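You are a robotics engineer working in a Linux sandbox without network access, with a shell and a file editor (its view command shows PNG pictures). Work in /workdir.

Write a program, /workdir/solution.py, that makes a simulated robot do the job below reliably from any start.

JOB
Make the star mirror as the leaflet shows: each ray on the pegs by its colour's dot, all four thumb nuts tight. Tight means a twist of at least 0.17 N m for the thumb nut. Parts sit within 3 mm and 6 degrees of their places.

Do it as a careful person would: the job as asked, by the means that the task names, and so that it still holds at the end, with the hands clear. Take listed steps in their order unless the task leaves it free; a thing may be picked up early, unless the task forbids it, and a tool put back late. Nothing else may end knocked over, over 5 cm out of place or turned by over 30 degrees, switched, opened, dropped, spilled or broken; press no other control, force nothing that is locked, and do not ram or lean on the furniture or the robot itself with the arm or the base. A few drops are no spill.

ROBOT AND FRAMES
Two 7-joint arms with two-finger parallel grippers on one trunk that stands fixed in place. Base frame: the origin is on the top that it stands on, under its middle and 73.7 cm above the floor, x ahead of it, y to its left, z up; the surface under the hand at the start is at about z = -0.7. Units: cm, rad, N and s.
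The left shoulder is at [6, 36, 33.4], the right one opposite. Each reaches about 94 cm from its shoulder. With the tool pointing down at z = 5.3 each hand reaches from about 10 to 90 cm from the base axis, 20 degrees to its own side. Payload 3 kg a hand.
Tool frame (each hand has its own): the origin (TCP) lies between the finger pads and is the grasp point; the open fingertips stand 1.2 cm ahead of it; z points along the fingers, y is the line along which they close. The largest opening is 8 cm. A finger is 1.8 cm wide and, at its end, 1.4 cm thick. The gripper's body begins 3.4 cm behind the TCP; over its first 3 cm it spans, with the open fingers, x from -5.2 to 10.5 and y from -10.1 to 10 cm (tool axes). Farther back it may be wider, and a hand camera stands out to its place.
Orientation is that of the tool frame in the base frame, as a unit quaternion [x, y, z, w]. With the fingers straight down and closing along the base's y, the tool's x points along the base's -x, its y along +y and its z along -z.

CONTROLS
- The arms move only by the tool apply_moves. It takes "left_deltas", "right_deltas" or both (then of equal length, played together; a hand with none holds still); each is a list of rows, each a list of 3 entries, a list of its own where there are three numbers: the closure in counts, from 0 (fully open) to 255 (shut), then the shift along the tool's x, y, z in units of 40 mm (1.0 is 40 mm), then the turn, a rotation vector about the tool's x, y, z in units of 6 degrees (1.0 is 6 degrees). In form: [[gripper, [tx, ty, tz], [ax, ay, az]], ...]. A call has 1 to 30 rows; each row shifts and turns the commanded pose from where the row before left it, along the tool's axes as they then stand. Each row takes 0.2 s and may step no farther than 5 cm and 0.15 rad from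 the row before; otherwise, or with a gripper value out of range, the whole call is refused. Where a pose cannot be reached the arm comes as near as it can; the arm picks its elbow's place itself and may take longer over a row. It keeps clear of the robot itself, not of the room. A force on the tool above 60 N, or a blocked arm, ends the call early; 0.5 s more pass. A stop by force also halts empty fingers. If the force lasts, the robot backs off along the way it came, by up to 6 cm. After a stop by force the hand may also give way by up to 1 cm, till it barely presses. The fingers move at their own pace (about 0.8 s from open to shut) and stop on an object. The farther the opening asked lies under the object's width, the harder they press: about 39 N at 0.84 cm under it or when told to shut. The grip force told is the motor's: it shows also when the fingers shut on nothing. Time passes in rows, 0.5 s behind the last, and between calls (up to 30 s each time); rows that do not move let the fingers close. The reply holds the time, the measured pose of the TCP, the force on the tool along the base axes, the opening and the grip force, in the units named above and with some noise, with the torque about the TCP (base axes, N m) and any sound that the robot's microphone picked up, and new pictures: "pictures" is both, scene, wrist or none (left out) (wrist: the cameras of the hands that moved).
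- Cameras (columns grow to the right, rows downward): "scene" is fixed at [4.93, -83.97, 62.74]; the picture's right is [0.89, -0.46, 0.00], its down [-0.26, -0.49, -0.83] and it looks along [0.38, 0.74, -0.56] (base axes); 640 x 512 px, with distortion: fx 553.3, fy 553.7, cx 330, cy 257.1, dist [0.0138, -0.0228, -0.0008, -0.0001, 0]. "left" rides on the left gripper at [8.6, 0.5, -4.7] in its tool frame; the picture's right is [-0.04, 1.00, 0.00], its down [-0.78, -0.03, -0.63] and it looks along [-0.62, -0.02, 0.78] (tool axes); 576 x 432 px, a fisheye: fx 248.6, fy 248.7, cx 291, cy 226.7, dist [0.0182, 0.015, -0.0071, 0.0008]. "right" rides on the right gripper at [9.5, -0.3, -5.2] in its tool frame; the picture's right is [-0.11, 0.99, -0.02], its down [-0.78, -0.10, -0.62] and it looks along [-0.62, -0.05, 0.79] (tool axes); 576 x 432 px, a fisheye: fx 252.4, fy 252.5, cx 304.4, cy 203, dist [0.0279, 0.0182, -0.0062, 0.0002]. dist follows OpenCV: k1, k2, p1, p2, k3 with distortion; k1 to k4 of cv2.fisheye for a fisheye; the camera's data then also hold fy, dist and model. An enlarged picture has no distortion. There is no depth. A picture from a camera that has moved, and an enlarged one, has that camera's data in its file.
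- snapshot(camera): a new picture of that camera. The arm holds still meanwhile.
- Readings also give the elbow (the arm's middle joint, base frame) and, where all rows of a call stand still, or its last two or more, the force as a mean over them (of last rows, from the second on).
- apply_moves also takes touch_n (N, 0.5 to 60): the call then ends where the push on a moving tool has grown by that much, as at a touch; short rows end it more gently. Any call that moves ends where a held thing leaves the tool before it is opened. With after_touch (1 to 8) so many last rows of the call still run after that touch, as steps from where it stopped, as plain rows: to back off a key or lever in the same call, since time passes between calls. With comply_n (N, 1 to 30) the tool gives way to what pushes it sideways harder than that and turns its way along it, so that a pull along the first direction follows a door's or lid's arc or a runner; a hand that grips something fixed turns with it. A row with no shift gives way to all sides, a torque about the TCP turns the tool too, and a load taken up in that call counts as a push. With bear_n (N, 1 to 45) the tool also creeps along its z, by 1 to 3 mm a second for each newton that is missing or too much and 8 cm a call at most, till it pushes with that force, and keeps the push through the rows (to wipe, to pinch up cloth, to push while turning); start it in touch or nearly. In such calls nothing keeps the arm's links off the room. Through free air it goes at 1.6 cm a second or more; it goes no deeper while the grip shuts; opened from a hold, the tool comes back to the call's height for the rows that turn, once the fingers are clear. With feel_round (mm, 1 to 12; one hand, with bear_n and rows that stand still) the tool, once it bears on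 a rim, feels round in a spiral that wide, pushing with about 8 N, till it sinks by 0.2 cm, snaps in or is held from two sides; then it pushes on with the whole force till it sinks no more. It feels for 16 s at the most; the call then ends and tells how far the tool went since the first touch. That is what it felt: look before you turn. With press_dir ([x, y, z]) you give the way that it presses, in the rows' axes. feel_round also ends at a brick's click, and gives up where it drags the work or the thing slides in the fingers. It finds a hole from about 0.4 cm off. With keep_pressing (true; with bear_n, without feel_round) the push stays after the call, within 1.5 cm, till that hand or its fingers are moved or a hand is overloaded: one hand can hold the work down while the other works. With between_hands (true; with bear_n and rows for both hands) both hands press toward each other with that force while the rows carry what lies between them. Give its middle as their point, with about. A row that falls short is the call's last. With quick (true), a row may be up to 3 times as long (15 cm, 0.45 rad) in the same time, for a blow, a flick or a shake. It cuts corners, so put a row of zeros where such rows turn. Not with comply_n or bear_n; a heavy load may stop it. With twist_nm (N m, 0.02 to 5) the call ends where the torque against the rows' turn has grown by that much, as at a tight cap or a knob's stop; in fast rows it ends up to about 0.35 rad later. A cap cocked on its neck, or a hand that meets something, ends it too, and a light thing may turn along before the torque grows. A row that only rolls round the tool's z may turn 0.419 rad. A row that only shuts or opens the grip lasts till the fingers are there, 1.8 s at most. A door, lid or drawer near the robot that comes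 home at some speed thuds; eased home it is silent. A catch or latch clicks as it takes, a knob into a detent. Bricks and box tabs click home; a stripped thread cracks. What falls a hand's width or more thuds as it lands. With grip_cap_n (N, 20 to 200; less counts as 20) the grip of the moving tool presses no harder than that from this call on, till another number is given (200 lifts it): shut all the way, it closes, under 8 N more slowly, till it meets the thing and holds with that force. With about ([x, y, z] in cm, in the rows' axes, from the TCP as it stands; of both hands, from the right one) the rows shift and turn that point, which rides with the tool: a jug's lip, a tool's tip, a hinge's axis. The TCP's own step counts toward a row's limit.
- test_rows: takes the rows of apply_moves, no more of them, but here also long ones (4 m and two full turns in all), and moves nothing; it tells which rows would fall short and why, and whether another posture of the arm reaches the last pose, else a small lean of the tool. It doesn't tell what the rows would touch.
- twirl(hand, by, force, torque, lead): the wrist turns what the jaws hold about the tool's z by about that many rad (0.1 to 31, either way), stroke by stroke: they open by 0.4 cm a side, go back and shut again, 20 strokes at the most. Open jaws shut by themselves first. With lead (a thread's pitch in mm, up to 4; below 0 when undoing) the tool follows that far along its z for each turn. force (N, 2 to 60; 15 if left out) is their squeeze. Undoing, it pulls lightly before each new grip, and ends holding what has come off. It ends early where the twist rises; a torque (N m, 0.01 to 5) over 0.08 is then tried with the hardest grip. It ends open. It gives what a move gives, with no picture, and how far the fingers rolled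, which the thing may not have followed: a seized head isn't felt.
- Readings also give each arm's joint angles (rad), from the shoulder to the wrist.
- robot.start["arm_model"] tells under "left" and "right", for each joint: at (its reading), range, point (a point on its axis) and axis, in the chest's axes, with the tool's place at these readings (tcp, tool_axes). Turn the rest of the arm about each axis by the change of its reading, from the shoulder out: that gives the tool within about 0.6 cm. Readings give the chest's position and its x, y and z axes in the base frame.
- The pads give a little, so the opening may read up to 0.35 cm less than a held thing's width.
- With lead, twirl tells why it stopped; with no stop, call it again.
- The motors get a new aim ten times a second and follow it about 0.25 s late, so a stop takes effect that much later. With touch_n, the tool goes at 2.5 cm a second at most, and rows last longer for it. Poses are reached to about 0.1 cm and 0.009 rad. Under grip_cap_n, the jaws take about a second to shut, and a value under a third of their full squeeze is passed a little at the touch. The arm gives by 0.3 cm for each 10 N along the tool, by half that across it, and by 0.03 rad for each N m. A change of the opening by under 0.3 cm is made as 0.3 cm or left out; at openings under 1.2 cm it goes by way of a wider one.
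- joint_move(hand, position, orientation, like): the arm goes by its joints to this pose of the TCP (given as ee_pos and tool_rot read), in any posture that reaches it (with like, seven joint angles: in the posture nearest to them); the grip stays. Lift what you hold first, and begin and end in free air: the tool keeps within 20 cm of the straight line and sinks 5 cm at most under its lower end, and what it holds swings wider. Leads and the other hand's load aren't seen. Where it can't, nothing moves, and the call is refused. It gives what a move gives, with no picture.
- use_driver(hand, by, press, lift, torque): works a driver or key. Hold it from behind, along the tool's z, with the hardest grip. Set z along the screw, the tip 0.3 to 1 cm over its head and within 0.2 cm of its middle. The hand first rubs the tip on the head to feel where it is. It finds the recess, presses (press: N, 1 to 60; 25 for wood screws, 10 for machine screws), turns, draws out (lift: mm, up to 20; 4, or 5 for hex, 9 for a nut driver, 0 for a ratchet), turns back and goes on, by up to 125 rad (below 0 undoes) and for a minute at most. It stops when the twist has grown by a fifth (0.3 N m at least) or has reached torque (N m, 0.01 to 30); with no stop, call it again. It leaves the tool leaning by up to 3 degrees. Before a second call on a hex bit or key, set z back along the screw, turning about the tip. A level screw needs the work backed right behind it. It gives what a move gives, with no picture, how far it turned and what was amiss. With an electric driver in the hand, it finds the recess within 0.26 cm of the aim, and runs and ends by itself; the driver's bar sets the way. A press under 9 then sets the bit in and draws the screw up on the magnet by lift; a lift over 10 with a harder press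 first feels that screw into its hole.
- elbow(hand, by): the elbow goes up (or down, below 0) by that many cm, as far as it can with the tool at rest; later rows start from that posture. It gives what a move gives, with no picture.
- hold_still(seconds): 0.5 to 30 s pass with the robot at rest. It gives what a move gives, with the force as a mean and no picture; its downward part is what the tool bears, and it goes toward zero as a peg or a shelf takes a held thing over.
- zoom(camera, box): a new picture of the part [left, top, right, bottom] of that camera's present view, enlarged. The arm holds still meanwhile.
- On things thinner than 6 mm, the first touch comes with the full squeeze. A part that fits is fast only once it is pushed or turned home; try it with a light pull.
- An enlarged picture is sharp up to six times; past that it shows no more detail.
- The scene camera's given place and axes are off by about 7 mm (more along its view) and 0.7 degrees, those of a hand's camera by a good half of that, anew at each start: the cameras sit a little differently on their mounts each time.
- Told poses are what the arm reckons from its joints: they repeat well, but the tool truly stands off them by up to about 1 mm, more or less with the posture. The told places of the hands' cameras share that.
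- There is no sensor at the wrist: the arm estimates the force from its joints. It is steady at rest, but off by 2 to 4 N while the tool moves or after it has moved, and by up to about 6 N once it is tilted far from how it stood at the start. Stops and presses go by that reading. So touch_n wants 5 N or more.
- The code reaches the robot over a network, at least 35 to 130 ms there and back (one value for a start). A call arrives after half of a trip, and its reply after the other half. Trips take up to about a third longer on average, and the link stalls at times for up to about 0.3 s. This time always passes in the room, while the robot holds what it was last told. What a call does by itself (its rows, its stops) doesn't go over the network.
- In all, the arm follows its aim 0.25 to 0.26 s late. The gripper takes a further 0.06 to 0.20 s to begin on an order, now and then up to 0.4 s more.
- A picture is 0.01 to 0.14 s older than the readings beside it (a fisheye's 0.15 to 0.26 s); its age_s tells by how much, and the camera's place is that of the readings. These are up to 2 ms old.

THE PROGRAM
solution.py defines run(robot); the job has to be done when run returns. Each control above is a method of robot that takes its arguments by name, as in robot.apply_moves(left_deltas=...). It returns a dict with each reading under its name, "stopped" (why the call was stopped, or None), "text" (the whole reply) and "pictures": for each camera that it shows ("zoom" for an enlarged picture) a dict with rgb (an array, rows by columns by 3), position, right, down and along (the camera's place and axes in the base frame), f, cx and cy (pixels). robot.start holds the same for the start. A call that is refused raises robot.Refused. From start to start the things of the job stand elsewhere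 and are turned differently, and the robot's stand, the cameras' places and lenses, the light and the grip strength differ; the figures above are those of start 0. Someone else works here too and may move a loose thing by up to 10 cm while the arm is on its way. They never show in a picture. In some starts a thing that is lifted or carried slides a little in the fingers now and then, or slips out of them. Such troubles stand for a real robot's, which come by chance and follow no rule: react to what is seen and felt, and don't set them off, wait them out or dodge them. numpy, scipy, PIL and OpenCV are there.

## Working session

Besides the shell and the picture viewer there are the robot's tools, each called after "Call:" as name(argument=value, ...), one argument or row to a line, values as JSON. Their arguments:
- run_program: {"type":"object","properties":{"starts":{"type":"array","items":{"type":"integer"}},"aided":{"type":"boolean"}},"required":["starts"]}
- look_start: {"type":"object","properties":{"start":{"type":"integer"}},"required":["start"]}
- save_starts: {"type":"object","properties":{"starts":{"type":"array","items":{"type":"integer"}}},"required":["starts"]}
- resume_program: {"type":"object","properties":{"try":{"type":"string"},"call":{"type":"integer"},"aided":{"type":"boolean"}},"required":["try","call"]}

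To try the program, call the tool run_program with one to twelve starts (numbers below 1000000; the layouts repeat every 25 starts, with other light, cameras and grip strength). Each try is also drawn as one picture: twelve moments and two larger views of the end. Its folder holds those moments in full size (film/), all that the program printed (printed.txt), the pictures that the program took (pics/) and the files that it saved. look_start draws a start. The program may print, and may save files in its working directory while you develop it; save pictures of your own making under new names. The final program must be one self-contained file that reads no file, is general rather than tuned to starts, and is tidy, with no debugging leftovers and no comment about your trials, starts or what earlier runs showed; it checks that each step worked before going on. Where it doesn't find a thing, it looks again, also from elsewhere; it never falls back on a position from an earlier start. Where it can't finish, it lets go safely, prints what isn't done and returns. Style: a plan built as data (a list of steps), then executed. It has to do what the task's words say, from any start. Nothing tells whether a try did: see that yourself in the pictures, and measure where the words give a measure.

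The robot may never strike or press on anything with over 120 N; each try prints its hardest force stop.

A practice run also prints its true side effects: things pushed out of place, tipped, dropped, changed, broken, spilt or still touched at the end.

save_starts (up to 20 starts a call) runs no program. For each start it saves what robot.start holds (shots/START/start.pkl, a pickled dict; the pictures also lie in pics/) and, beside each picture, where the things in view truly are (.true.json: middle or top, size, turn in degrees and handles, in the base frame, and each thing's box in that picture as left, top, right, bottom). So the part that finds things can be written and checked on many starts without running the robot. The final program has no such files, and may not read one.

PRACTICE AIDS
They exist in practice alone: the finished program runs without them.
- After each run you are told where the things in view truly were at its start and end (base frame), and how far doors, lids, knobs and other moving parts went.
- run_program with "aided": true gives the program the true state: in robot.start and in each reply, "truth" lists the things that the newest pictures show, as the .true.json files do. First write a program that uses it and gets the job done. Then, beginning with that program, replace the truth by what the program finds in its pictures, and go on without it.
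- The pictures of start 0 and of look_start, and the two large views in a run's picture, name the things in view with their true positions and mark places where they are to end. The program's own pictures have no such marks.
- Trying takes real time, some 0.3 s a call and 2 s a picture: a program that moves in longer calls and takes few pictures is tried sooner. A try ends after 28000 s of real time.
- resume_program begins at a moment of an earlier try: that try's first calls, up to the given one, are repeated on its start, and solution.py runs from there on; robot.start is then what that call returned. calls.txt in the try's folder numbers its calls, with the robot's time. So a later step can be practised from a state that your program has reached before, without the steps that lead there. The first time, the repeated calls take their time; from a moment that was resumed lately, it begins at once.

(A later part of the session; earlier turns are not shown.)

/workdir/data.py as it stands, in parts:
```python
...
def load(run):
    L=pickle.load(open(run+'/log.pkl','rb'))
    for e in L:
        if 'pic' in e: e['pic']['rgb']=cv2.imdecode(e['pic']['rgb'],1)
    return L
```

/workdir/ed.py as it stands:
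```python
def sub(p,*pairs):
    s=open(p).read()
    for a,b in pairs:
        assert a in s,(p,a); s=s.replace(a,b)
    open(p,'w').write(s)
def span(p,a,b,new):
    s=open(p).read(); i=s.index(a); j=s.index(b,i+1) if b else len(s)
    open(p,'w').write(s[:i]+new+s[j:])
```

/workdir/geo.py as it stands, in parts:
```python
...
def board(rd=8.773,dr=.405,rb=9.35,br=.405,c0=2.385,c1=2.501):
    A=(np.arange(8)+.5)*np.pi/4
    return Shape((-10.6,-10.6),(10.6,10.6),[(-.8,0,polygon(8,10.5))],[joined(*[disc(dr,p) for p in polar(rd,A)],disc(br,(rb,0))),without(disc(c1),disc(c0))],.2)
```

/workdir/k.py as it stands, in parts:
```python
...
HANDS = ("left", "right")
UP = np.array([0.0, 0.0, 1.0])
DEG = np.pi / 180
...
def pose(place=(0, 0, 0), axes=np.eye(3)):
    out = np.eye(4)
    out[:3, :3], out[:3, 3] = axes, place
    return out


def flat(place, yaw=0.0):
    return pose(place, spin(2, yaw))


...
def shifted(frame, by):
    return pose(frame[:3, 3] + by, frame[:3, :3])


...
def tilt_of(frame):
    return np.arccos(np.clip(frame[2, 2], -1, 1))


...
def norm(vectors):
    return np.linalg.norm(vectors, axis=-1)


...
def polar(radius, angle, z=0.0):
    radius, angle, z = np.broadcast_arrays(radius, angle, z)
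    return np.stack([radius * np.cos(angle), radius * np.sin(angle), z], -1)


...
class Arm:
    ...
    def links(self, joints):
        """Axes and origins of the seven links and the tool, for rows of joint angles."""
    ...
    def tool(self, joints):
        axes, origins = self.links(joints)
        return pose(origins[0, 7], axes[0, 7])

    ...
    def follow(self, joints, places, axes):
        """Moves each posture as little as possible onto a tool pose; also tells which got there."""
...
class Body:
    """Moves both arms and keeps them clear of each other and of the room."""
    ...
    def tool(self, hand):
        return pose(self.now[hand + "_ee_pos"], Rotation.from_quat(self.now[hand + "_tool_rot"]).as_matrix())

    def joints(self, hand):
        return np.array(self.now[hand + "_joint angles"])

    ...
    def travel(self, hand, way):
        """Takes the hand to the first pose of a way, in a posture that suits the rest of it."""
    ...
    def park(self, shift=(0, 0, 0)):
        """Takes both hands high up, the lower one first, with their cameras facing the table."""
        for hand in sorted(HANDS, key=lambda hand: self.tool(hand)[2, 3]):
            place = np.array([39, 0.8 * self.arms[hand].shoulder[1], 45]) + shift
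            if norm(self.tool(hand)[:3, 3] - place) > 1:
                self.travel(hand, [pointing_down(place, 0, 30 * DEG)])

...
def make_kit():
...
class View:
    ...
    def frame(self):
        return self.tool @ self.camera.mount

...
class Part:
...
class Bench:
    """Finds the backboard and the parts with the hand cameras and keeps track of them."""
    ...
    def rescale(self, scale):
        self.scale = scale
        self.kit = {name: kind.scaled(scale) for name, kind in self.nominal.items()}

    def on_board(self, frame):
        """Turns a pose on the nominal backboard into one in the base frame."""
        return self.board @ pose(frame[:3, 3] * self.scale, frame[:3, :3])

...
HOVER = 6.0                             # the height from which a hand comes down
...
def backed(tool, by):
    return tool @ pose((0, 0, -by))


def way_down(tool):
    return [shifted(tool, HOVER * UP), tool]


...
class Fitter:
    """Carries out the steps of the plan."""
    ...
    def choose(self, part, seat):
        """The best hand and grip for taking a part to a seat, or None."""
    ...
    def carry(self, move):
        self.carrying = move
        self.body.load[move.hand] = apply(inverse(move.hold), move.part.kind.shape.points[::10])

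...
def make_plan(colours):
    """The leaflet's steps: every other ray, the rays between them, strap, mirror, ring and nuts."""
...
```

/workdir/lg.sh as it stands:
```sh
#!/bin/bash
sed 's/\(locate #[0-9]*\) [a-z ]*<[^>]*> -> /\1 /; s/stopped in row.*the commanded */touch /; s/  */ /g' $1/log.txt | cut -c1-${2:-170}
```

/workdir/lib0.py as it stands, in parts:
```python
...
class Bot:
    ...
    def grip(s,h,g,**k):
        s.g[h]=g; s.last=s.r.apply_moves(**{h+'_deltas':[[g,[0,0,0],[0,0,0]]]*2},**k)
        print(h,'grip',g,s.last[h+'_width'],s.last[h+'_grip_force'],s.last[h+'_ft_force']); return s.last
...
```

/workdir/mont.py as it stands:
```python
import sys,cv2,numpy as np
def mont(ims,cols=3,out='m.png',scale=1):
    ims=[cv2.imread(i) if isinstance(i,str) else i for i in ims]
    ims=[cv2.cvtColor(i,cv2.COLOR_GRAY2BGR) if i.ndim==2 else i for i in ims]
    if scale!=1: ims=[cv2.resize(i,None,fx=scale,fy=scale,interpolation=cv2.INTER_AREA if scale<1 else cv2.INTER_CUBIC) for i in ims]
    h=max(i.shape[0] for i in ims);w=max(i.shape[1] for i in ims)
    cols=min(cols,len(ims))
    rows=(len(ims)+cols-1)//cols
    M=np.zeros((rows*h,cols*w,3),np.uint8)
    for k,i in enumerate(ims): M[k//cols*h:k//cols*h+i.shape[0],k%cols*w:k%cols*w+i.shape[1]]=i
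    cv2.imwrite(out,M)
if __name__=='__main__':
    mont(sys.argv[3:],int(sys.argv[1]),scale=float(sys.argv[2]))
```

```bash
cd /workdir && ./lg.sh runs/015_start50 150 | sed -n '58,84p'; echo; ./lg.sh runs/015_start35 150 | sed -n '44,57p'; echo; ./lg.sh runs/015_start27 150 | sed -n '60,80p;152,166p;256,268p'
```

```text
fit pink ray at 112.5 @129 #116
 survey [pink ray] @129 #116
 choose pink ray<43.92 14.55 0.60 y170.3 t1.3> pink ray at 112.5 -> {left pink ray<43.92 14.55 0.60 y170.3 t1.3> <0.23 0.00 0.97 y-0.0 t0.0>}
 pick {left pink ray<43.92 14.55 0.60 y170.3 t1.3> <0.23 0.00 0.97 y-0.0 t0.0>} @132 #117
 locate #121 S0.88<43.91 14.58 0.92 y170.1 t0.2> d [ 0.01 -0.01 0.32 -1.35 -0.72 -0.1 ] 0.1s
 locate #124 S0.91<43.89 14.54 0.97 y170.2 t0.2> d [0.01 0.03 0.05 0.02 0.07 0.02] 0.1s
 closed 1.15 44.30 [ 0.9 -2.1 0.5] <43.68 14.63 1.89 y170.4 t0.2> [ 0.49 0.02 -0.04 0.38]
 insert {left pink ray<43.89 14.54 0.97 y170.2 t0.2> <0.23 0.00 0.97 y-0.0 t0.0>} pink ray at 112.5 @146 #128
 locate #130 S0.85<43.87 14.47 6.44 y170.5 t0.1> d [0.01 0.02 0. 0.15 0.07 0.29] 0.1s
 board [0. 0. 0. 0.] FAILED
 locate #136 S0.89<33.74 2.34 3.39 y117.0 t0.2> d [ 0.03 -0.02 0.03 0.09 -0.04 -0.02] 0.1s
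 locate #142 S0.85<33.71 2.31 1.02 y116.8 t0.3> d [-0.01 0.02 -0.07 -0.17 -0.19 0.06] 0.1s
 offsets [ 0.03 0.01 -0.05]
 confirm left pink ray<33.73 2.34 1.09 y116.7 t0.0> pink ray at 112.5 -> True
fit pink ray at 202.5 @160 #142
 survey [pink ray] @160 #142
 choose pink ray<27.01 21.23 0.70 y14.7 t3.4> pink ray at 202.5 -> {left pink ray<27.01 21.23 0.70 y14.7 t3.4> <0.23 0.00 0.97 y-0.0 t0.0>}
 pick {left pink ray<27.01 21.23 0.70 y14.7 t3.4> <0.23 0.00 0.97 y-0.0 t0.0>} @163 #143
 locate #147 S0.84<27.04 21.24 0.94 y14.8 t0.2> d [ 0.03 -0.01 0.24 3.35 -0.79 -0. ] 0.1s
 locate #150 S0.89<27.00 21.23 0.92 y14.8 t0.2> d [-0.04 -0. -0.02 -0.05 0.1 -0.01] 0.1s
 closed 1.15 43.70 [-0.9 -1.5 1.3] <27.17 21.33 1.89 y14.9 t0.4> [ 0.67 -0.25 -2.49 0.06]
 insert {left pink ray<27.00 21.23 0.92 y14.8 t0.2> <0.23 0.00 0.97 y-0.0 t0.0>} pink ray at 202.5 @179 #154
 locate #156 S0.87<27.00 21.28 6.38 y14.7 t0.1> d [ 0.06 0.03 -0.02 0.09 0.24 -0.25] 0.1s
 !! insert Trouble('the left arm finds no clear way to [31. -7. 8.]')
 !! fit Trouble('the left arm finds no clear way to [31. -7. 8.]')
Trouble: the left arm finds no clear way to [31. -7. 8.]
recover @180 #156

 choose pink ray<22.71 41.43 0.73 y14.7 t0.8> pink ray at 22.5 -> {left pink ray<22.71 41.43 0.73 y14.7 t0.8> <0.24 0.00 0.96 y-0.0 t0.0>}
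 pick {left pink ray<22.71 41.43 0.73 y14.7 t0.8> <0.24 0.00 0.96 y-0.0 t0.0>} @110 #90
 locate #94 S0.87<22.75 41.34 0.98 y14.6 t0.2> d [ 0.02 -0.1 0.25 -0.72 -0.46 -0.1 ] 0.1s
 locate #97 S0.92<22.73 41.33 0.99 y14.7 t0.1> d [-0.02 -0. 0.01 0.01 0.08 0. ] 0.1s
 closed 1.18 50.30 [-0.2 0.5 0.2] <22.99 41.37 1.97 y14.6 t0.1> [-0.65 0.06 -2.56 -0.92]
 insert {left pink ray<22.73 41.33 0.99 y14.7 t0.1> <0.24 0.00 0.96 y-0.0 t0.0>} pink ray at 22.5 @137 #101
 locate #103 S0.84<22.73 41.33 6.51 y14.7 t0.1> d [0.01 0.02 0. 0.13 0.08 0.07] 0.1s
 !! insert Trouble('the left arm finds no clear way to [39. 28. 8.]')
 !! fit Trouble('the left arm finds no clear way to [39. 28. 8.]')
Trouble: the left arm finds no clear way to [39. 28. 8.]
recover @138 #103
 !! recover Trouble('the left arm finds no clear way to [23. 41. 8.]')
Trouble: the left arm finds no clear way to [23. 41. 8.]
recover @138 #103

 choose teal ray<25.78 -20.11 0.86 y-8.9 t3.5> teal ray at 112.5 -> {left teal ray<25.78 -20.11 0.86 y-8.9 t3.5> <0.24 0.00 0.96 y-0.0 t0.0>}
 pick {left teal ray<25.78 -20.11 0.86 y-8.9 t3.5> <0.24 0.00 0.96 y-0.0 t0.0>} @131 #115
 locate #119 S0.88<25.78 -20.42 1.09 y-9.1 t0.2> d [ 0.04 -0.29 0.25 -3.34 -1.11 -0.25] 0.1s
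 locate #122 S0.93<25.76 -20.42 1.11 y-9.1 t0.2> d [-0.02 0. 0.02 -0.06 0.06 0.04] 0.1s
 closed 1.21 46.40 [-1.1 0.5 0.1] <26.00 -20.44 2.05 y-8.8 t0.1> [ 0.94 0.27 -0.36 -1.83]
 insert {left teal ray<25.76 -20.42 1.11 y-9.1 t0.2> <0.24 0.00 0.96 y-0.0 t0.0>} teal ray at 112.5 @145 #126
 locate #128 S0.88<25.75 -20.36 6.66 y-9.2 t0.2> d [ 0. 0.01 0.02 -0.05 -0.06 -0.37] 0.1s
 board [0. 0. 0. 0.] FAILED
 locate #134 S0.90<33.36 4.49 3.43 y109.0 t0.2> d [ 0.01 0.05 -0.06 -0.02 -0.13 0.17] 0.1s
 #136 apply_moves touch <33.32 4.73 3.01 y109.2 t0.1>
 board [0. 0. 0. 0.] FAILED
 locate #142 S0.91<33.40 4.54 3.40 y109.1 t0.1> d [ 0.06 0.02 0. -0.09 0.09 0.1 ] 0.1s
 #144 apply_moves touch <33.37 4.72 2.99 y109.2 t0.1>
 board [0. 0. 0. 0.] FAILED
 locate #150 S0.91<33.40 4.45 3.57 y109.2 t0.2> d [ 0.01 0.01 0.03 -0.05 -0.07 0.09] 0.1s
 #152 apply_moves touch <33.31 4.72 3.01 y109.2 t0.1>
 !! insert Trouble('the teal ray does not go onto its seat')
 !! fit Trouble('the teal ray does not go onto its seat')
Trouble: the teal ray does not go onto its seat
recover @175 #153
fit teal ray at 112.5 @185 #157
fit pink ray at 67.5 @356 #296
 survey [pink ray] @356 #296
 choose pink ray<44.39 25.18 0.92 y-22.9 t0.5> pink ray at 67.5 -> {left pink ray<44.39 25.18 0.92 y-22.9 t0.5> <0.24 0.00 0.96 y180.0 t0.0>}
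 pick {left pink ray<44.39 25.18 0.92 y-22.9 t0.5> <0.24 0.00 0.96 y180.0 t0.0>} @358 #297
 locate #301 S0.84<44.37 24.92 1.08 y-22.9 t0.1> d [ 0.08 -0.24 0.16 -0.25 -0.22 -0.08] 0.1s
 locate #304 S0.87<44.37 24.93 1.10 y-23.0 t0.1> d [-0.01 -0. 0.01 -0.13 -0.04 -0.01] 0.1s
 closed 1.21 46.70 [-2.2 -1.1 2.1] <44.57 24.82 2.00 y156.9 t0.1> [ 0.24 0.02 -0.09 -0.05]
 insert {left pink ray<44.37 24.93 1.10 y-23.0 t0.1> <0.24 0.00 0.96 y180.0 t0.0>} pink ray at 67.5 @372 #308
 locate #310 S0.82<44.38 24.88 6.64 y-22.7 t0.7> d [-0.01 -0.05 0.06 -0.42 0.11 0.27] 0.1s
 board [-0. -0.02 0. -0.02] 
 locate #316 S0.00<38.96 4.04 3.54 y63.9 t0.1> d [0. 0. 0. 0. 0. 0.] 1.1s
 !! insert Trouble('the pink ray does not sit in the fingers as it should')
 !! fit Trouble('the pink ray does not sit in the fingers as it should')
Trouble: the pink ray does not sit in the fingers as it should
recover @379 #316
fit mirror @610 #496
 survey [mirror] @610 #496
 choose mirror<28.76 -43.55 0.19 y-3.7 t0.3> mirror -> {right mirror<28.76 -43.55 0.19 y-3.7 t0.3> <0.00 0.00 1.73 y-60.0 t0.0>}
 pick {right mirror<28.76 -43.55 0.19 y-3.7 t0.3> <0.00 0.00 1.73 y-60.0 t0.0>} @613 #497
 locate #501 S0.90<28.83 -43.67 0.32 y-3.7 t0.4> d [ 0.08 -0.12 0.13 0.56 0.05 -0. ] 0.1s
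 locate #504 S0.87<28.83 -43.66 0.31 y-3.7 t0.3> d [-0. 0.01 -0.01 -0.09 0.01 -0. ] 0.1s
 closed 4.27 45.70 [1. 0.1 0.3] <28.81 -43.64 2.09 y-63.9 t0.4> [-0.33 -0.25 -2.29 -0.29]
 insert {right mirror<28.83 -43.66 0.31 y-3.7 t0.3> <0.00 0.00 1.73 y-60.0 t0.0>} mirror @629 #508
 locate #510 S0.83<28.78 -43.67 5.82 y-3.9 t0.3> d [ 0. -0.03 -0.11 -0.01 0. 0. ] 0.1s
 !! insert Trouble('the right arm finds no clear way to [36. -2. 9.]')
 !! fit Trouble('the right arm finds no clear way to [36. -2. 9.]')
Trouble: the right arm finds no clear way to [36. -2. 9.]
recover @633 #511
```

```bash
cd /workdir && ./lg.sh runs/015_start30 150 | sed -n '226,282p;348,362p'
```

```text
fit hanger strap at 0 @426 #368
 survey [hanger strap] @426 #368
 locate #369 S0.88<43.10 3.59 0.92 y2.2 t0.1> d [0.03 0.02 0.03 0.53 0.08 0.03] 0.1s
 offsets [0.03 0. 0.01]
 confirm left hanger strap<43.07 3.56 0.89 y2.2 t0.6> hanger strap at 0 -> True
fit mirror @426 #369
 survey [mirror] @426 #369
 locate #370 S0.95<34.70 3.28 0.93 y77.2 t0.3> d [ 0.02 -0.01 -0.01 -0.01 -0.22 0. ] 0.1s
 offsets [0.04 0. 0.02]
 confirm left mirror<34.69 3.26 0.93 y77.2 t0.3> mirror -> True
fit clamp ring @426 #370
 survey [clamp ring] @426 #370
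 choose clamp ring<43.54 -31.45 0.68 y28.8 t0.3> clamp ring -> {right clamp ring<43.54 -31.45 0.68 y28.8 t0.3> <2.66 2.66 1.25 y135.0 t0.0>}
 pick {right clamp ring<43.54 -31.45 0.68 y28.8 t0.3> <2.66 2.66 1.25 y135.0 t0.0>} @430 #371
 locate #375 S0.91<43.54 -31.46 0.80 y28.8 t0.0> d [-0. -0.02 0.12 0.19 0.31 0.02] 0.1s
 locate #378 S0.91<43.52 -31.47 0.81 y28.8 t0.1> d [-0.02 0.01 0.01 0.01 0.03 -0.01] 0.1s
 closed 3.19 66.00 [-1.2 -0.6 1.5] <44.57 -27.79 2.05 y163.8 t0.3> [ 0.16 0.03 -0.07 0.54]
 insert {right clamp ring<43.52 -31.47 0.81 y28.8 t0.1> <2.66 2.66 1.25 y135.0 t0.0>} clamp ring @443 #382
 locate #384 S0.88<43.53 -31.46 6.26 y28.0 t0.0> d [ 0.01 -0.02 -0.02 -0.3 -0.21 -0.79] 0.1s
 board [ 0.05 -0. -0.04 0.03] 
 locate #390 S0.80<34.69 3.31 4.48 y92.0 t0.2> d [0.01 0. 0.03 0.11 0.13 0.02] 1.7s
 locate #396 S0.80<34.63 3.30 1.26 y92.0 t0.1> d [ 0.03 0.08 0.01 -0. 0.06 -0.17] 0.6s
 offsets [0.08 0.02 0.02]
 confirm right clamp ring<34.71 3.28 1.24 y92.2 t0.0> clamp ring -> True
fit thumb nut at 0 @457 #396
 survey [thumb nut] @457 #396
 choose thumb nut<43.83 40.17 -0.65 y12.1 t17.2> thumb nut at 0 -> {left thumb nut<43.83 40.17 -0.65 y12.1 t17.2> <0.00 0.00 1.67 y15.0 t0.0>}
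 pick {left thumb nut<43.83 40.17 -0.65 y12.1 t17.2> <0.00 0.00 1.67 y15.0 t0.0>} @461 #397
 locate #402 S0.22<43.26 39.44 -0.68 y25.4 t29.5> d [ -0.69 -0.57 0.24 -7.21 -13.73 12.82] 0.7s
 !! pick Trouble('the thumb nut is not seen where it was expected')
 !! fit Trouble('the thumb nut is not seen where it was expected')
Trouble: the thumb nut is not seen where it was expected
recover @471 #402
fit thumb nut at 0 @472 #403
 survey [thumb nut] @472 #403
 locate #408 S0.23<39.09 -14.80 0.46 y43.2 t17.3> d [ 0.04 0.18 0.38 9.21 -14.64 22.37] 1.1s
 locate #409 S0.30<25.04 -23.15 -1.77 y19.0 t10.4> d [-0.47 0.48 -1.86 8.81 5.52 -2.91] 1.1s
 locate #410 S0.21<39.81 -22.56 -1.69 y18.6 t10.1> d [ 0.39 0.21 -1.77 2.07 -9.82 -2.64] 1.1s
 locate #411 S0.28<47.33 -22.24 -1.50 y-41.5 t31.6> d [ 0.7 0.51 -1.58 20.32 -24.25 -19.33] 1.1s
 locate #412 S0.27<45.79 -14.75 0.01 y1.3 t40.8> d [ -0.35 -0.02 -0.08 -3.49 40.61 -15.39] 1.2s
 locate #413 S0.28<25.33 -15.12 -1.94 y43.9 t40.3> d [ 0.26 0.44 -2.02 -27.22 -29.61 14.4 ] 1.1s
 locate #417 S0.30<23.11 29.18 -1.55 y-41.5 t6.7> d [ -0.2 -0.08 -1.63 3.72 -5.54 -24.08] 1.2s
 locate #418 S0.28<44.66 30.14 -1.17 y-38.9 t8.7> d [ 0.45 0.17 -1.25 5.95 -6.31 -21.35] 1.2s
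 locate #419 S0.24<43.48 39.94 -1.89 y-41.9 t15.2> d [ 0.37 0.76 -1.98 14.53 -4.57 -24.37] 1.2s
 locate #421 S0.57<46.85 3.42 -0.27 y-33.2 t9.5> d [ 0.73 -0.85 -1.55 -7.56 -5.7 -16.43] 1.2s
 choose thumb nut<46.85 3.42 -0.27 y-33.2 t9.5> thumb nut at 0 -> {left thumb nut<46.85 3.42 -0.27 y-33.2 t9.5> <0.00 0.00 1.81 y-105.0 t10.0>}
 pick {left thumb nut<46.85 3.42 -0.27 y-33.2 t9.5> <0.00 0.00 1.81 y-105.0 t10.0>} @488 #421
 locate #425 S0.75<47.44 4.08 -0.70 y-33.7 t14.5> d [ 0.08 0.92 -0.33 -7.77 6.36 0.67] 0.7s
 locate #429 S0.84<47.51 4.35 -0.63 y-34.6 t9.7> d [-0.09 0.24 0.13 5.21 -2.34 -1.37] 0.1s
 locate #432 S0.86<48.02 4.76 -0.91 y-36.2 t7.1> d [ 0.17 0.66 -0.19 4.14 -2.01 -1.89] 0.1s
 locate #436 S0.78<48.06 4.67 -0.70 y-41.2 t4.8> d [ 0.11 -0.07 0.2 -0.04 5.44 -4.54] 0.4s
 #439 apply_moves touch p <48.03 4.61 2.37 y-145.9 t5.6>
 !! pick Trouble('a finger met something beside the thumb nut')
 !! fit Trouble('a finger met something beside the thumb nut')
Trouble: a finger met something beside the thumb nut
recover @511 #439
fit thumb nut at 0 @513 #440
 locate #524 S0.30<23.22 20.78 -2.10 y-40.3 t8.5> d [ -0.33 -0.64 -2.18 -7.17 -4.59 -23.43] 1.0s
 locate #525 S0.25<37.27 21.42 -1.84 y-46.0 t28.6> d [ -0.17 -0.58 -1.92 -21.31 19.24 -25.18] 1.0s
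 locate #526 S0.29<22.93 29.19 -1.66 y-41.3 t0.4> d [ -0.37 -0.12 -1.74 0.27 -0.25 -24.1 ] 1.0s
 locate #528 S0.56<46.81 4.00 0.10 y-15.2 t7.8> d [ 0.62 -0.6 -1.18 -4.69 -6.21 1.56] 1.1s
 choose thumb nut<46.81 4.00 0.10 y-15.2 t7.8> thumb nut at 0 -> {left thumb nut<46.81 4.00 0.10 y-15.2 t7.8> <0.00 0.00 1.91 y-45.0 t20.0>}
 pick {left thumb nut<46.81 4.00 0.10 y-15.2 t7.8> <0.00 0.00 1.91 y-45.0 t20.0>} @616 #528
 locate #532 S0.65<46.66 4.01 -0.63 y-15.2 t12.8> d [-0.23 0.03 -0.72 -7.97 5.47 0.86] 0.6s
 locate #535 S0.61<45.95 4.59 -1.53 y-10.2 t18.5> d [-0.84 0.55 -0.79 -5.01 4.66 6.46] 0.3s
 !! pick Trouble('the left arm fell short of [46.1 6. 1.7]')
 !! fit Trouble('the left arm fell short of [46.1 6. 1.7]')
Trouble: the left arm fell short of [46.1 6. 1.7]
recover @631 #536
 !! recover Trouble('the left arm fell short of [46.5 5.7 9.7]')
Trouble: the left arm fell short of [46.5 5.7 9.7]
recover @633 #537
```

View /workdir/runs/015_start30/film.png

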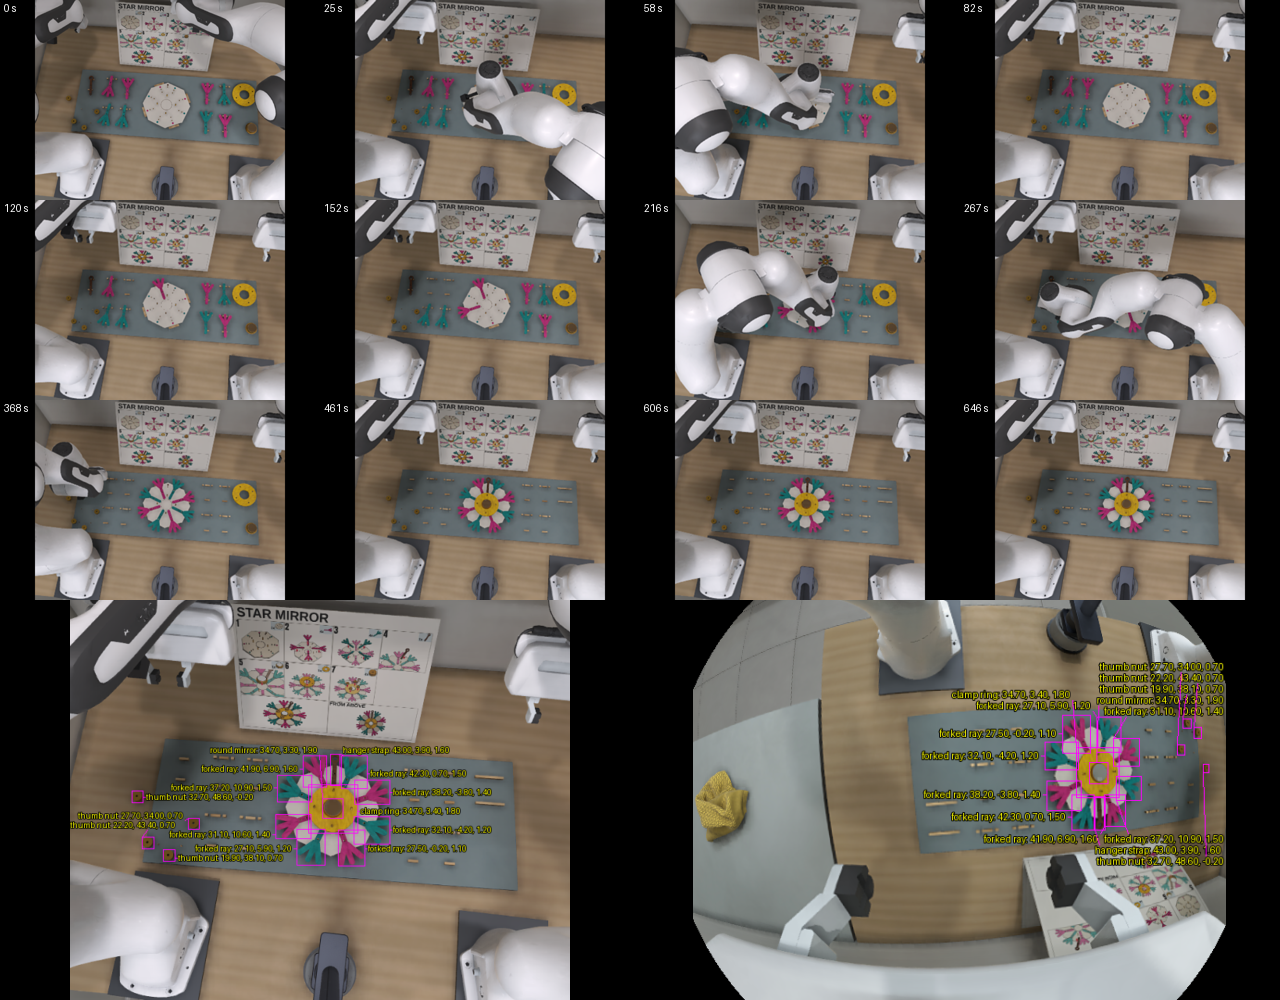

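```bash
cd /workdir && grep -n "snapshot" runs/015_start27/calls.txt | head -8; ls runs/015_start27/pics | grep -v json | grep -v zoom | head -12 | tr '\n' ' '; ls runs/015_start27/pics | wc -l; ./lg.sh runs/015_start27 150 | sed -n '1,24p' | cut -c1-110; python3 -c "
import pickle,numpy as np
s=pickle.load(open('shots/27/start.pkl','rb'))
for h in ('left','right'): print(s['arm_model'][h]['range'])"
```

```text
6:6 8.9 s snapshot
7:7 9.1 s snapshot
60:60 74.4 s snapshot
105:105 117.1 s snapshot
131:131 149.5 s snapshot
139:139 158.4 s snapshot
147:147 166.8 s snapshot
178:178 209.5 s snapshot
000_left.png 000_right.png 000_scene.png 007_left.png 008_right.png 072_right.png 124_right.png 154_left.png 163_left.png 172_left.png 207_left.png 216_left.png 348
find_board @4 #2
 locate #8 S0.86<35.79 -3.01 2.83 y-3.9 t0.3> d [-0.23 -0.8 1.83 0.28 0.15 -3.89] 0.2s
calibrate left @9 #8
 locate #11 S0.99<35.44 -2.61 1.83 y-4.2 t0.2> d [-0.55 -0.44 0.83 0.11 0.22 -0.27] 0.1s
 locate #14 S0.96<35.44 -2.64 1.64 y-4.2 t0.3> d [-0.54 -0.47 0.64 0.1 0.26 -0.28] 0.1s
 locate #17 S0.97<35.51 -2.85 1.66 y-4.2 t0.3> d [-0.46 -0.67 0.66 0.08 0.26 -0.26] 0.1s
 locate #20 S0.97<35.38 -2.32 1.65 y-4.2 t0.3> d [-0.63 -0.15 0.65 0.3 -0.03 -0.29] 0.1s
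 locate #23 S0.98<35.93 -2.81 1.63 y-4.2 t0.3> d [-0.05 -0.6 0.63 -0.24 0.18 -0.29] 0.1s
 locate #26 S0.97<35.52 -2.79 1.62 y-4.2 t0.3> d [-0.46 -0.61 0.62 0.09 0.26 -0.26] 0.1s
 #30 apply_moves touch <35.82 -2.50 2.41 y176.2 t0.3>
calibrate right @39 #32
 locate #35 S0.99<35.52 -2.64 1.53 y-3.8 t0.3> d [-0.22 -0.19 0.32 0.28 0.11 0.02] 0.1s
 locate #38 S0.97<35.53 -2.68 1.53 y-3.8 t0.3> d [-0.21 -0.23 0.32 0.27 0.11 0.03] 0.1s
 locate #41 S0.94<35.50 -2.68 1.48 y-3.8 t0.3> d [-0.23 -0.23 0.27 0.27 0.12 0.05] 0.1s
 locate #44 S0.97<35.99 -2.64 1.48 y-3.8 t0.4> d [ 0.25 -0.15 0.27 0.07 0.36 0.04] 0.1s
 locate #47 S0.96<35.30 -2.25 1.51 y-3.8 t0.2> d [-0.46 0.19 0.3 0.14 -0.2 0.03] 0.1s
 locate #50 S0.94<35.52 -2.70 1.49 y-3.8 t0.3> d [-0.21 -0.25 0.28 0.28 0.1 0.04] 0.1s
 #54 apply_moves touch <35.71 -2.33 2.36 y176.3 t0.3>
dot_colours @67 #55
 board [-0.01 0.02 0. -0.01] 
 -> [teal pink teal pink teal pink teal pink]
survey [pink ray teal ray hanger strap clamp ring mirror thumb nut] @74 #61
 locate #65 S0.91<41.98 -29.99 0.96 y168.9 t0.7> d [ 0.08 0.43 0.6 0.25 -0.62 -5.55] 0.1s
 locate #66 S0.91<27.87 -28.45 0.88 y-174.0 t0.3> d [-0.06 0.07 0.51 -0.15 0.27 -2.64] 0.1s
[[-2.86234, 2.86234], [-1.72788, 1.72788], [-2.86234, 2.86234], [0.10472, 3.03687], [-2.86234, 2.86234], [-0.57596, 3.12414], [-3.64774, 2.07694]]
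[[-2.86234, 2.86234], [-1.72788, 1.72788], [-2.86234, 2.86234], [0.10472, 3.03687], [-2.86234, 2.86234], [-0.57596, 3.12414], [-3.64774, 2.07694]]
```

```bash
cd /workdir && python3 mont.py 2 1 runs/015_start27/pics/154_left.png runs/015_start27/v0316.jpg runs/015_start27/v0134.jpg runs/015_start30/v0429.jpg; cat prep.py; cat t8.py | head -30
```

```text
from t5 import *
import pickle,os
def prepared(run):
    L,cams=views(run); F,s=trueboard(L); p=run+'/cal.pkl'
    if not os.path.exists(p):
        out={}
        for h in HANDS:
            vs=[e['v'] for e in L if e['tag'] in ('cal',) and e['hand']==h]
            m,b,s1,g,x,sd=calib(vs,F,s if h=='left' else out['left'][2]) if len(vs)==5 else calib(vs+[e['v'] for e in L if e['tag']=='lookboard' and e['hand']==h],F,s)
            dz=F[2,3]-b[2,3]; m=shifted(m,(0,0,-dz)); b=shifted(b,(0,0,dz)); cams[h].mount=m
            w=np.median(np.concatenate([top(v,b,7,.2).reshape(-1,3) for v in vs]),0)
            out[h]=(m,b,s1,w/w.max())
        pickle.dump(out,open(p,'wb'))
    out=pickle.load(open(p,'rb'))
    for h in HANDS: cams[h].mount=out[h][0]; cams[h].white=out[h][3].astype('f4')
    return L,cams,{h:out[h][1] for h in HANDS},out['left'][2]
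def truepose(t,s):
    n=t['name'].split()[-1]; y=(t['yaw']+(90 if n=='strap' else 0))*DEG
    f=flat((*t['centre'][:2],t['foot_top_z'][0]),y)
    return f@pose((-1.4*s,0,0)) if n=='ray' else f
def grid(im,half,res):
    im=np.ascontiguousarray(np.clip(im,0,255).astype('u1')[...,::-1]); o=im.copy()
    for a in np.arange(-int(half),int(half)+.1,1):
        p=int(round((a+half)/res)); cv2.line(o,(p,0),(p,9999),(255,255,255) if a==0 else (0,255,0)); cv2.line(o,(0,p),(9999,p),(255,255,255) if a==0 else (0,255,0))
    return cv2.addWeighted(im,.6,o,.4,0)
if __name__=='__main__':
  ims=[]
  for run in RUNS:
    L,cams,B,s=prepared(run)
    if run[-2:] in ('t7','t4'):
        for tag,k in (('ray',1),('ray',5),('strap',1)):
            e=[e for e in L if e['tag']==tag][k]; f=truepose(e['true'],s)@pose((0,0,.4*s))
            ims.append(grid(top(e['v'],f,7.5*s,.0166667*s),7.5,.0166667)[230:670])
  mont(ims,2)
from prep import *
import sys
KIT=make_kit(); rng=np.random.default_rng(0); bad=[]
def kindof(t,v,f,s):
    n=t['name'].split()[-1]
    if n=='ray': return max((KIT[c+' ray'].scaled(s) for c in('pink','teal')),key=lambda k:colour_share(k,f,v))
    return [k for k in KIT.values() if k.name.endswith(n)][0].scaled(s)
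if __name__=='__main__':
  out={}
  for run in RUNS:
    L,cams,B,s=prepared(run)
    for tag in sys.argv[1:]:
        es=[e for e in L if e['tag']==tag]
        for a,b in zip(es[::2],es[1::2]):
            f=truepose(a['true'],s); K=kindof(a['true'],a['v'],f,s)
            g=shifted(f,unit(a['v'].frame[:3,3]-f[:3,3])*rng.uniform(-.6,.6))@flat((*rng.uniform(-.6,.6,2),0),rng.uniform(-.1,.1))
            t=time.time(); r=locate(K,g,a['v'],1.5,np.pi if tag!='ray' else .2,tilts=(.3,) if K.glossy else ()); t=time.time()-t
            r2=locate(K,r.frame,b['v'],.5,0)
            d=gap(r.frame,r2.frame)
            out.setdefault(tag,[]).append([r.score,r2.score,*d[:3],*d[3:]/DEG,r2.frame[2,3]-f[2,3],tilt_of(r2.frame)/DEG-a['true']['tilt'],t])
            if min(r.score,r2.score)<.7: print(run,tag,np.array(out[tag][-1]),a['true']['tilt']); bad+=[draw(a['v'],K.shape,r.frame,z=1),draw(b['v'],K.shape,r2.frame,z=1)]
  for k,o in out.items(): print(k,len(o)); print(np.percentile(o,(0,10,50,90,100),axis=0))
  if bad: mont(bad[:12],4,scale=.7)
```

View /workdir/m.png

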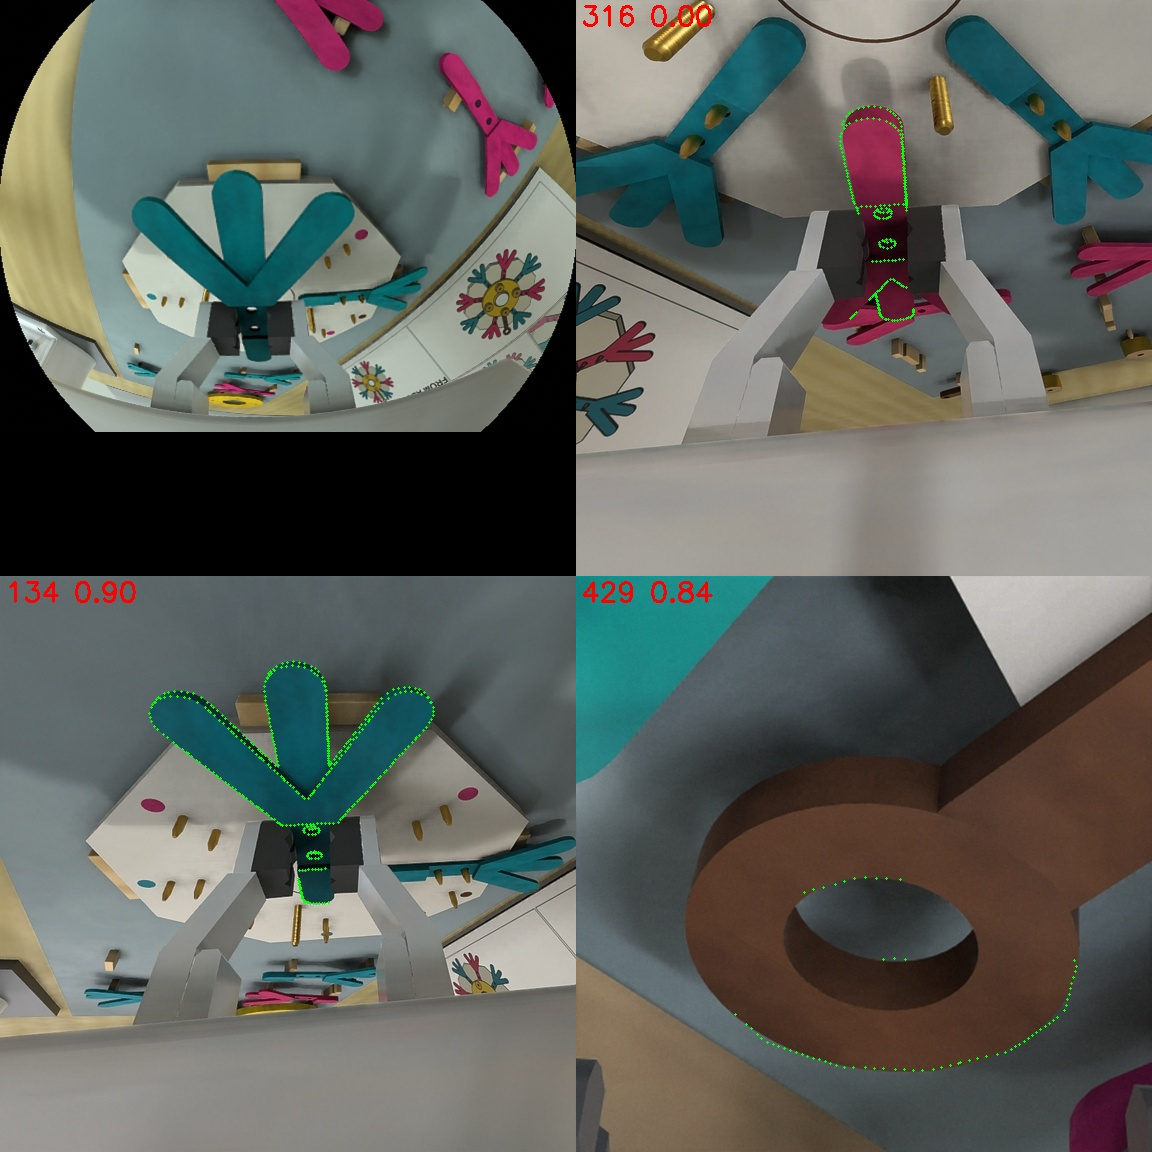

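```bash
cd /workdir && cat > t20.py <<'EOF'
from k import *
import k,pickle,json,glob,sys,time
np.set_printoptions(suppress=True,precision=2,linewidth=200)
class Fake:
    class Refused(Exception): pass
    def __init__(s,n):
        s.start=pickle.load(open(f'shots/{n}/start.pkl','rb')); s.n=0; s.len=0; s.top=0; s.ref=0
    def put(s,h,q):
        T=s.body.arms[h].tool(q)
        return {h+'_joint angles':list(q),h+'_ee_pos':T[:3,3],h+'_tool_rot':Rotation.from_matrix(T[:3,:3]).as_quat(),'stopped':None}
    def joint_move(s,hand,position,like,orientation):
        q=np.linspace(s.body.joints(hand),like,30); p=s.body.arms[hand].links(q)[1][:,7]
        d=p[-1]-p[0]; t=np.clip((p-p[0])@d/(d@d+1e-9),0,1)
        if norm(p-p[0]-t[:,None]*d).max()>20 or p[:,2].min()<min(p[0,2],p[-1,2])-5: s.ref+=1; raise s.Refused('line')
        s.n+=1; s.len+=np.abs(q[-1]-q[0]).max(); s.top=max(s.top,p[:,2].max()); return s.put(hand,np.array(like))
    def go(s,h,T):
        q=s.body.joints(h); q,ok=s.body.arms[h].follow(q,T[:3,3],T[:3,:3]); s.body.now.update(s.put(h,q[0])); s.body.aim[h]=T
def things(n):
    T=[]
    for f in glob.glob(f'shots/{n}/pics/*.true.json'):
        for t in json.load(open(f))['things']:
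            if not any(t['name']==u['name'] and norm(np.subtract(t['centre'],u['centre']))<.3 for u in T): T.append(t)
    return T
KIT=make_kit(); k.make_kit=lambda:KIT
def setup(n):
    R=Fake(n); B=R.body=Body(R); N=Bench(B); T=things(n)
    b=[t for t in T if 'backb' in t['name']][0]; N.rescale(b['size'][0]/22.736); s=N.scale
    N.board=B.room=flat((*b['centre'][:2],b['foot_top_z'][0]+.9*s),(b['yaw']+90)*DEG)
    for t in T:
        nm=t['name'].split()[-1]
        if nm in('ray','strap','mirror','ring','nut'):
            f=flat((*t['centre'][:2],t['foot_top_z'][0]),(t['yaw']+(90 if nm=='strap' else 0))*DEG)
            N.parts.append(Part([q for q in N.kit.values() if q.name.endswith(nm)][0],f@pose((-1.4*s,0,0)) if nm=='ray' else f))
    for h in HANDS: R.go(h,shifted(B.tool(h),UP*(36-B.tool(h)[2,3])))
    B.park(); return R,B,N,Fitter(B,N)
if __name__=='__main__':
  jit=float(sys.argv[1]); rng=np.random.default_rng(int(sys.argv[2])); S=[]
  for n in map(int,sys.argv[3:]):
    R,B,N,F=setup(n); seats=[s.seat for s in make_plan(['pink']*8) if s.action=='check']; home=dict(B.now)
    for p in N.parts:
        if jit: p.frame=shifted(p.frame,polar(rng.uniform(0,jit),rng.uniform(0,7)))@flat((0,0,0),rng.normal(0,.3))
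        seat=rng.choice([s for s in seats if s.kind==p.kind.name]); t=time.time()
        m=F.choose(p,seat); tc=time.time()-t
        if not m: print(n,'NO MOVE',p.kind.name,p.centre); continue
        h=m.hand; B.now[h+'_width']=m.grip.width
        try:
            st='pick'; w=[backed(p.frame@m.hold,z) for z in (HOVER,0)]; B.travel(h,w); q0=B.joints(h); F.carry(m); R.go(h,shifted(w[1],5.5*UP))
            R.n=R.len=R.top=0
            st='carry'; B.travel(h,way_down(N.on_board(seat.frame)@m.turn@m.hold)); q1=B.joints(h); c=(R.n,R.len,R.top); B.load[h]=np.zeros((0,3))
            st='park'; B.park(); S.append([*c,abs(q0[4])>1.6,abs(q1[4])>1.6,(np.pi-tilt_of(m.hold))/DEG,tc,time.time()-t-tc])
            if c[2]>30: print(n,'high',p.kind.name,h,p.centre,q0,q1,np.array(S[-1]))
        except Trouble as e:
            print(n,st,p.kind.name,p.centre,e,B.joints(h),'%.1fs'%(time.time()-t)); B.load[h]=np.zeros((0,3)); B.now=dict(home)
  S=np.array(S); print(len(S),'moves len top flip flip lean tchoose troute'); print(S.mean(0)); print(np.percentile(S,(50,90,100),axis=0))
EOF
(python3 t20.py 0 0 0 2 5 10 > o1.txt &  python3 t20.py 0 1 6 7 8 11 > o2.txt; wait); cat o1.txt o2.txt
```

```text
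0 pick mirror [ 27.   -41.5    0.95] the right arm finds no clear way to [ 27. -42.   8.] [ 0.4  -0.36 -0.21  2.1   0.04  1.91  0.23] 0.7s
0 pick thumb nut [28.6 39.  -0.1] the left arm finds no clear way to [29. 39.  7.] [ 0.11 -0.35  0.04  2.09  0.09  1.91  0.15] 0.7sTraceback (most recent call last):
  File "/workdir/t20.py", line 39, in <module>
    R,B,N,F=setup(n); seats=[s.seat for s in make_plan(['pink']*8) if s.action=='check']; home=dict(B.now)
            ~~~~~^^^
  File "/workdir/t20.py", line 27, in setup
    b=[t for t in T if 'backb' in t['name']][0]; N.rescale(b['size'][0]/22.736); s=N.scale
      ~~~~~~~~~~~~~~~~~~~~~~~~~~~~~~~~~~~~~~^^^
IndexError: list index out of range
Traceback (most recent call last):
  File "/workdir/t20.py", line 39, in <module>
    R,B,N,F=setup(n); seats=[s.seat for s in make_plan(['pink']*8) if s.action=='check']; home=dict(B.now)
            ~~~~~^^^
  File "/workdir/t20.py", line 27, in setup
    b=[t for t in T if 'backb' in t['name']][0]; N.rescale(b['size'][0]/22.736); s=N.scale
      ~~~~~~~~~~~~~~~~~~~~~~~~~~~~~~~~~~~~~~^^^
IndexError: list index out of range
```

```bash
cd /workdir && python3 - <<'EOF'
from t20 import *
for n in range(12):
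    T=things(n); print(n,len(T),[(t['name'][:7],t['centre'][:2],t['yaw'],t['size'][0]) for t in T if 'board' in t['name'] or 'leaf' in t['name']])
EOF
```

```text
0 16 [('leaflet', [64.8, -1.3], -87.0, 44.9), ('eight-s', [36.8, -3.9], -86.0, 21.0)]
1 16 [('leaflet', [65.1, 10.0], -92.0, 39.2)]
2 16 [('leaflet', [63.4, -5.6], -93.0, 43.8)]
3 16 [('leaflet', [63.3, 13.7], -91.0, 39.4)]
4 16 [('leaflet', [65.2, -4.1], -98.0, 43.4)]
5 16 [('leaflet', [62.9, 7.1], -89.0, 42.2)]
6 15 [('leaflet', [65.4, 11.4], -95.0, 44.7)]
7 16 [('leaflet', [60.3, 23.2], -80.0, 42.5)]
8 16 [('leaflet', [60.6, 32.3], -88.0, 41.6)]
9 16 [('leaflet', [64.7, -3.1], -96.0, 42.1)]
10 16 [('leaflet', [59.3, 27.0], -84.0, 42.8)]
11 16 [('leaflet', [65.3, 1.3], -104.0, 44.8)]
```

```bash
cd /workdir && python3 - <<'EOF'
from ed import *
span('t20.py',"    b=[t for t in T if 'backb'","    for t in T:\n        nm","""    b=[t for t in T if 'leaf' in t['name']][0]; r=[t for t in T if 'ray' in t['name']]; N.rescale(r[0]['size'][0]/11.32); s=N.scale; y=(b['yaw']+90)*DEG
    N.board=B.room=flat((*np.mean([t['centre'][:2] for t in r],0),r[0]['foot_top_z'][0]+.1),y)
""")
EOF
(python3 t20.py 0 0 0 2 5 10 > o1.txt &  python3 t20.py 0 1 6 7 8 11 > o2.txt; wait); cat o1.txt o2.txt; python3 -c "
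from t20 import *
for n in (0,4,10): print(setup(n)[2].board[:3,3])"
```

```text
0 pick mirror [ 27.   -41.5    0.94] the right arm finds no clear way to [ 27. -42.   8.] [ 0.4  -0.36 -0.21  2.1   0.04  1.91  0.23] 0.7s
0 pick thumb nut [28.6 39.  -0.1] the left arm finds no clear way to [29. 39.  7.] [ 0.11 -0.35  0.04  2.09  0.09  1.91  0.15] 0.6s
2 pick mirror [ 28.8  -43.7    1.08] the right arm finds no clear way to [ 29. -44.   8.] [ 0.11 -0.35  0.04  2.1   0.09  1.91  0.15] 0.6s
2 pick thumb nut [29.   38.6   0.93] the left arm finds no clear way to [29. 39.  8.] [ 0.11 -0.35  0.04  2.09  0.09  1.91  0.15] 0.7s
5 pick thumb nut [19.9  38.1   0.61] the left arm finds no clear way to [21. 38.  8.] [ 0.11 -0.35  0.04  2.09  0.09  1.91  0.15] 0.6s
5 pick thumb nut [22.2  43.4   0.61] the left arm finds no clear way to [23. 43.  8.] [ 0.11 -0.35  0.04  2.09  0.09  1.91  0.15] 0.9s
5 pick thumb nut [32.7  48.6  -0.19] the left arm finds no clear way to [33. 49.  7.] [ 0.11 -0.35  0.04  2.09  0.09  1.91  0.15] 0.5s
10 pick pink ray [23.23 49.93  1.18] the left arm finds no clear way to [24. 50.  8.] [ 0.4  -0.36 -0.21  2.1   0.04  1.91  0.23] 0.2s
10 pick mirror [ 20.9  -18.5   -0.13] the right arm finds no clear way to [ 21. -18.   7.] [ 0.11 -0.35  0.04  2.09  0.09  1.91  0.15] 0.6s
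10 park thumb nut [31.7  67.2  -0.29] the left arm finds no clear way to [39. 29. 45.] [-0.51  0.28  0.95  2.61  2.57 -0.43  0.27] 0.9s
49 moves len top flip flip lean tchoose troute
[1.04 1.69 8.41 0.06 0.02 0.61 0.25 0.08]
[[ 1.    1.36  8.06  0.    0.    0.    0.15  0.04]
 [ 1.    3.14  9.73  0.    0.    0.    0.8   0.09]
 [ 2.    4.18 10.28  1.    1.   10.    1.19  0.63]]
6 pick pink ray [30.93 40.32  1.19] the left arm finds no clear way to [32. 40.  8.] [ 0.11 -0.35  0.04  2.09  0.09  1.91  0.15] 0.2s
7 carry pink ray [21.37 43.26  0.98] the left arm finds no clear way to [27. 15.  8.] [ 0.86  0.46 -1.16  2.47 -2.52 -0.53 -0.41] 0.6s
7 park pink ray [36.43 45.64  0.98] the left arm finds no clear way to [39. 29. 45.] [ 0.05  0.26  0.77  2.66  2.57 -0.35 -2.01] 0.4s
7 pick mirror [ 26.9  -19.3    0.86] the right arm finds no clear way to [ 27. -19.   8.] [ 0.11 -0.35  0.04  2.09  0.09  1.91  0.15] 0.7s
8 pick pink ray [25.04 41.79  1.18] the left arm finds no clear way to [26. 42.  8.] [ 0.11 -0.35  0.04  2.09  0.09  1.91  0.15] 0.3s
8 pick pink ray [23.94 49.59  1.18] the left arm finds no clear way to [25. 50.  8.] [ 0.11 -0.35  0.04  2.09  0.09  1.91  0.15] 0.3s
8 park pink ray [39.24 42.55  1.18] the left arm finds no clear way to [39. 29. 45.] [ 0.02  0.27  0.82  2.66  2.55 -0.36 -1.33] 0.4s
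8 pick mirror [ 18.   -14.9    0.09] the right arm finds no clear way to [ 18. -15.   7.] [ 0.11 -0.35  0.04  2.09  0.09  1.91  0.15] 0.6s
8 pick thumb nut [17.3  55.3   0.83] the left arm finds no clear way to [18. 55.  8.] [ 0.11 -0.35  0.04  2.09  0.09  1.91  0.15] 1.2s
8 park thumb nut [30.7  65.3   0.83] the left arm finds no clear way to [39. 29. 45.] [-0.34  0.27  1.03  2.65  2.55 -0.42 -0.05] 1.1s
11 pick thumb nut [31.2  47.6   0.73] the left arm finds no clear way to [31. 48.  8.] [ 0.11 -0.35  0.04  2.09  0.09  1.91  0.15] 1.1s
48 moves len top flip flip lean tchoose troute
[1.08 1.87 8.53 0.08 0.   1.04 0.29 0.06]
[[ 1.    1.52  8.06  0.    0.    0.    0.16  0.05]
 [ 1.    3.31  9.78  0.    0.    3.    0.84  0.06]
 [ 3.    6.69 10.37  1.    0.   10.    1.13  0.66]]
[36.74 -3.77  1.  ]
[38.51  3.55  1.6 ]
[32.79 24.11  1.1 ]
```

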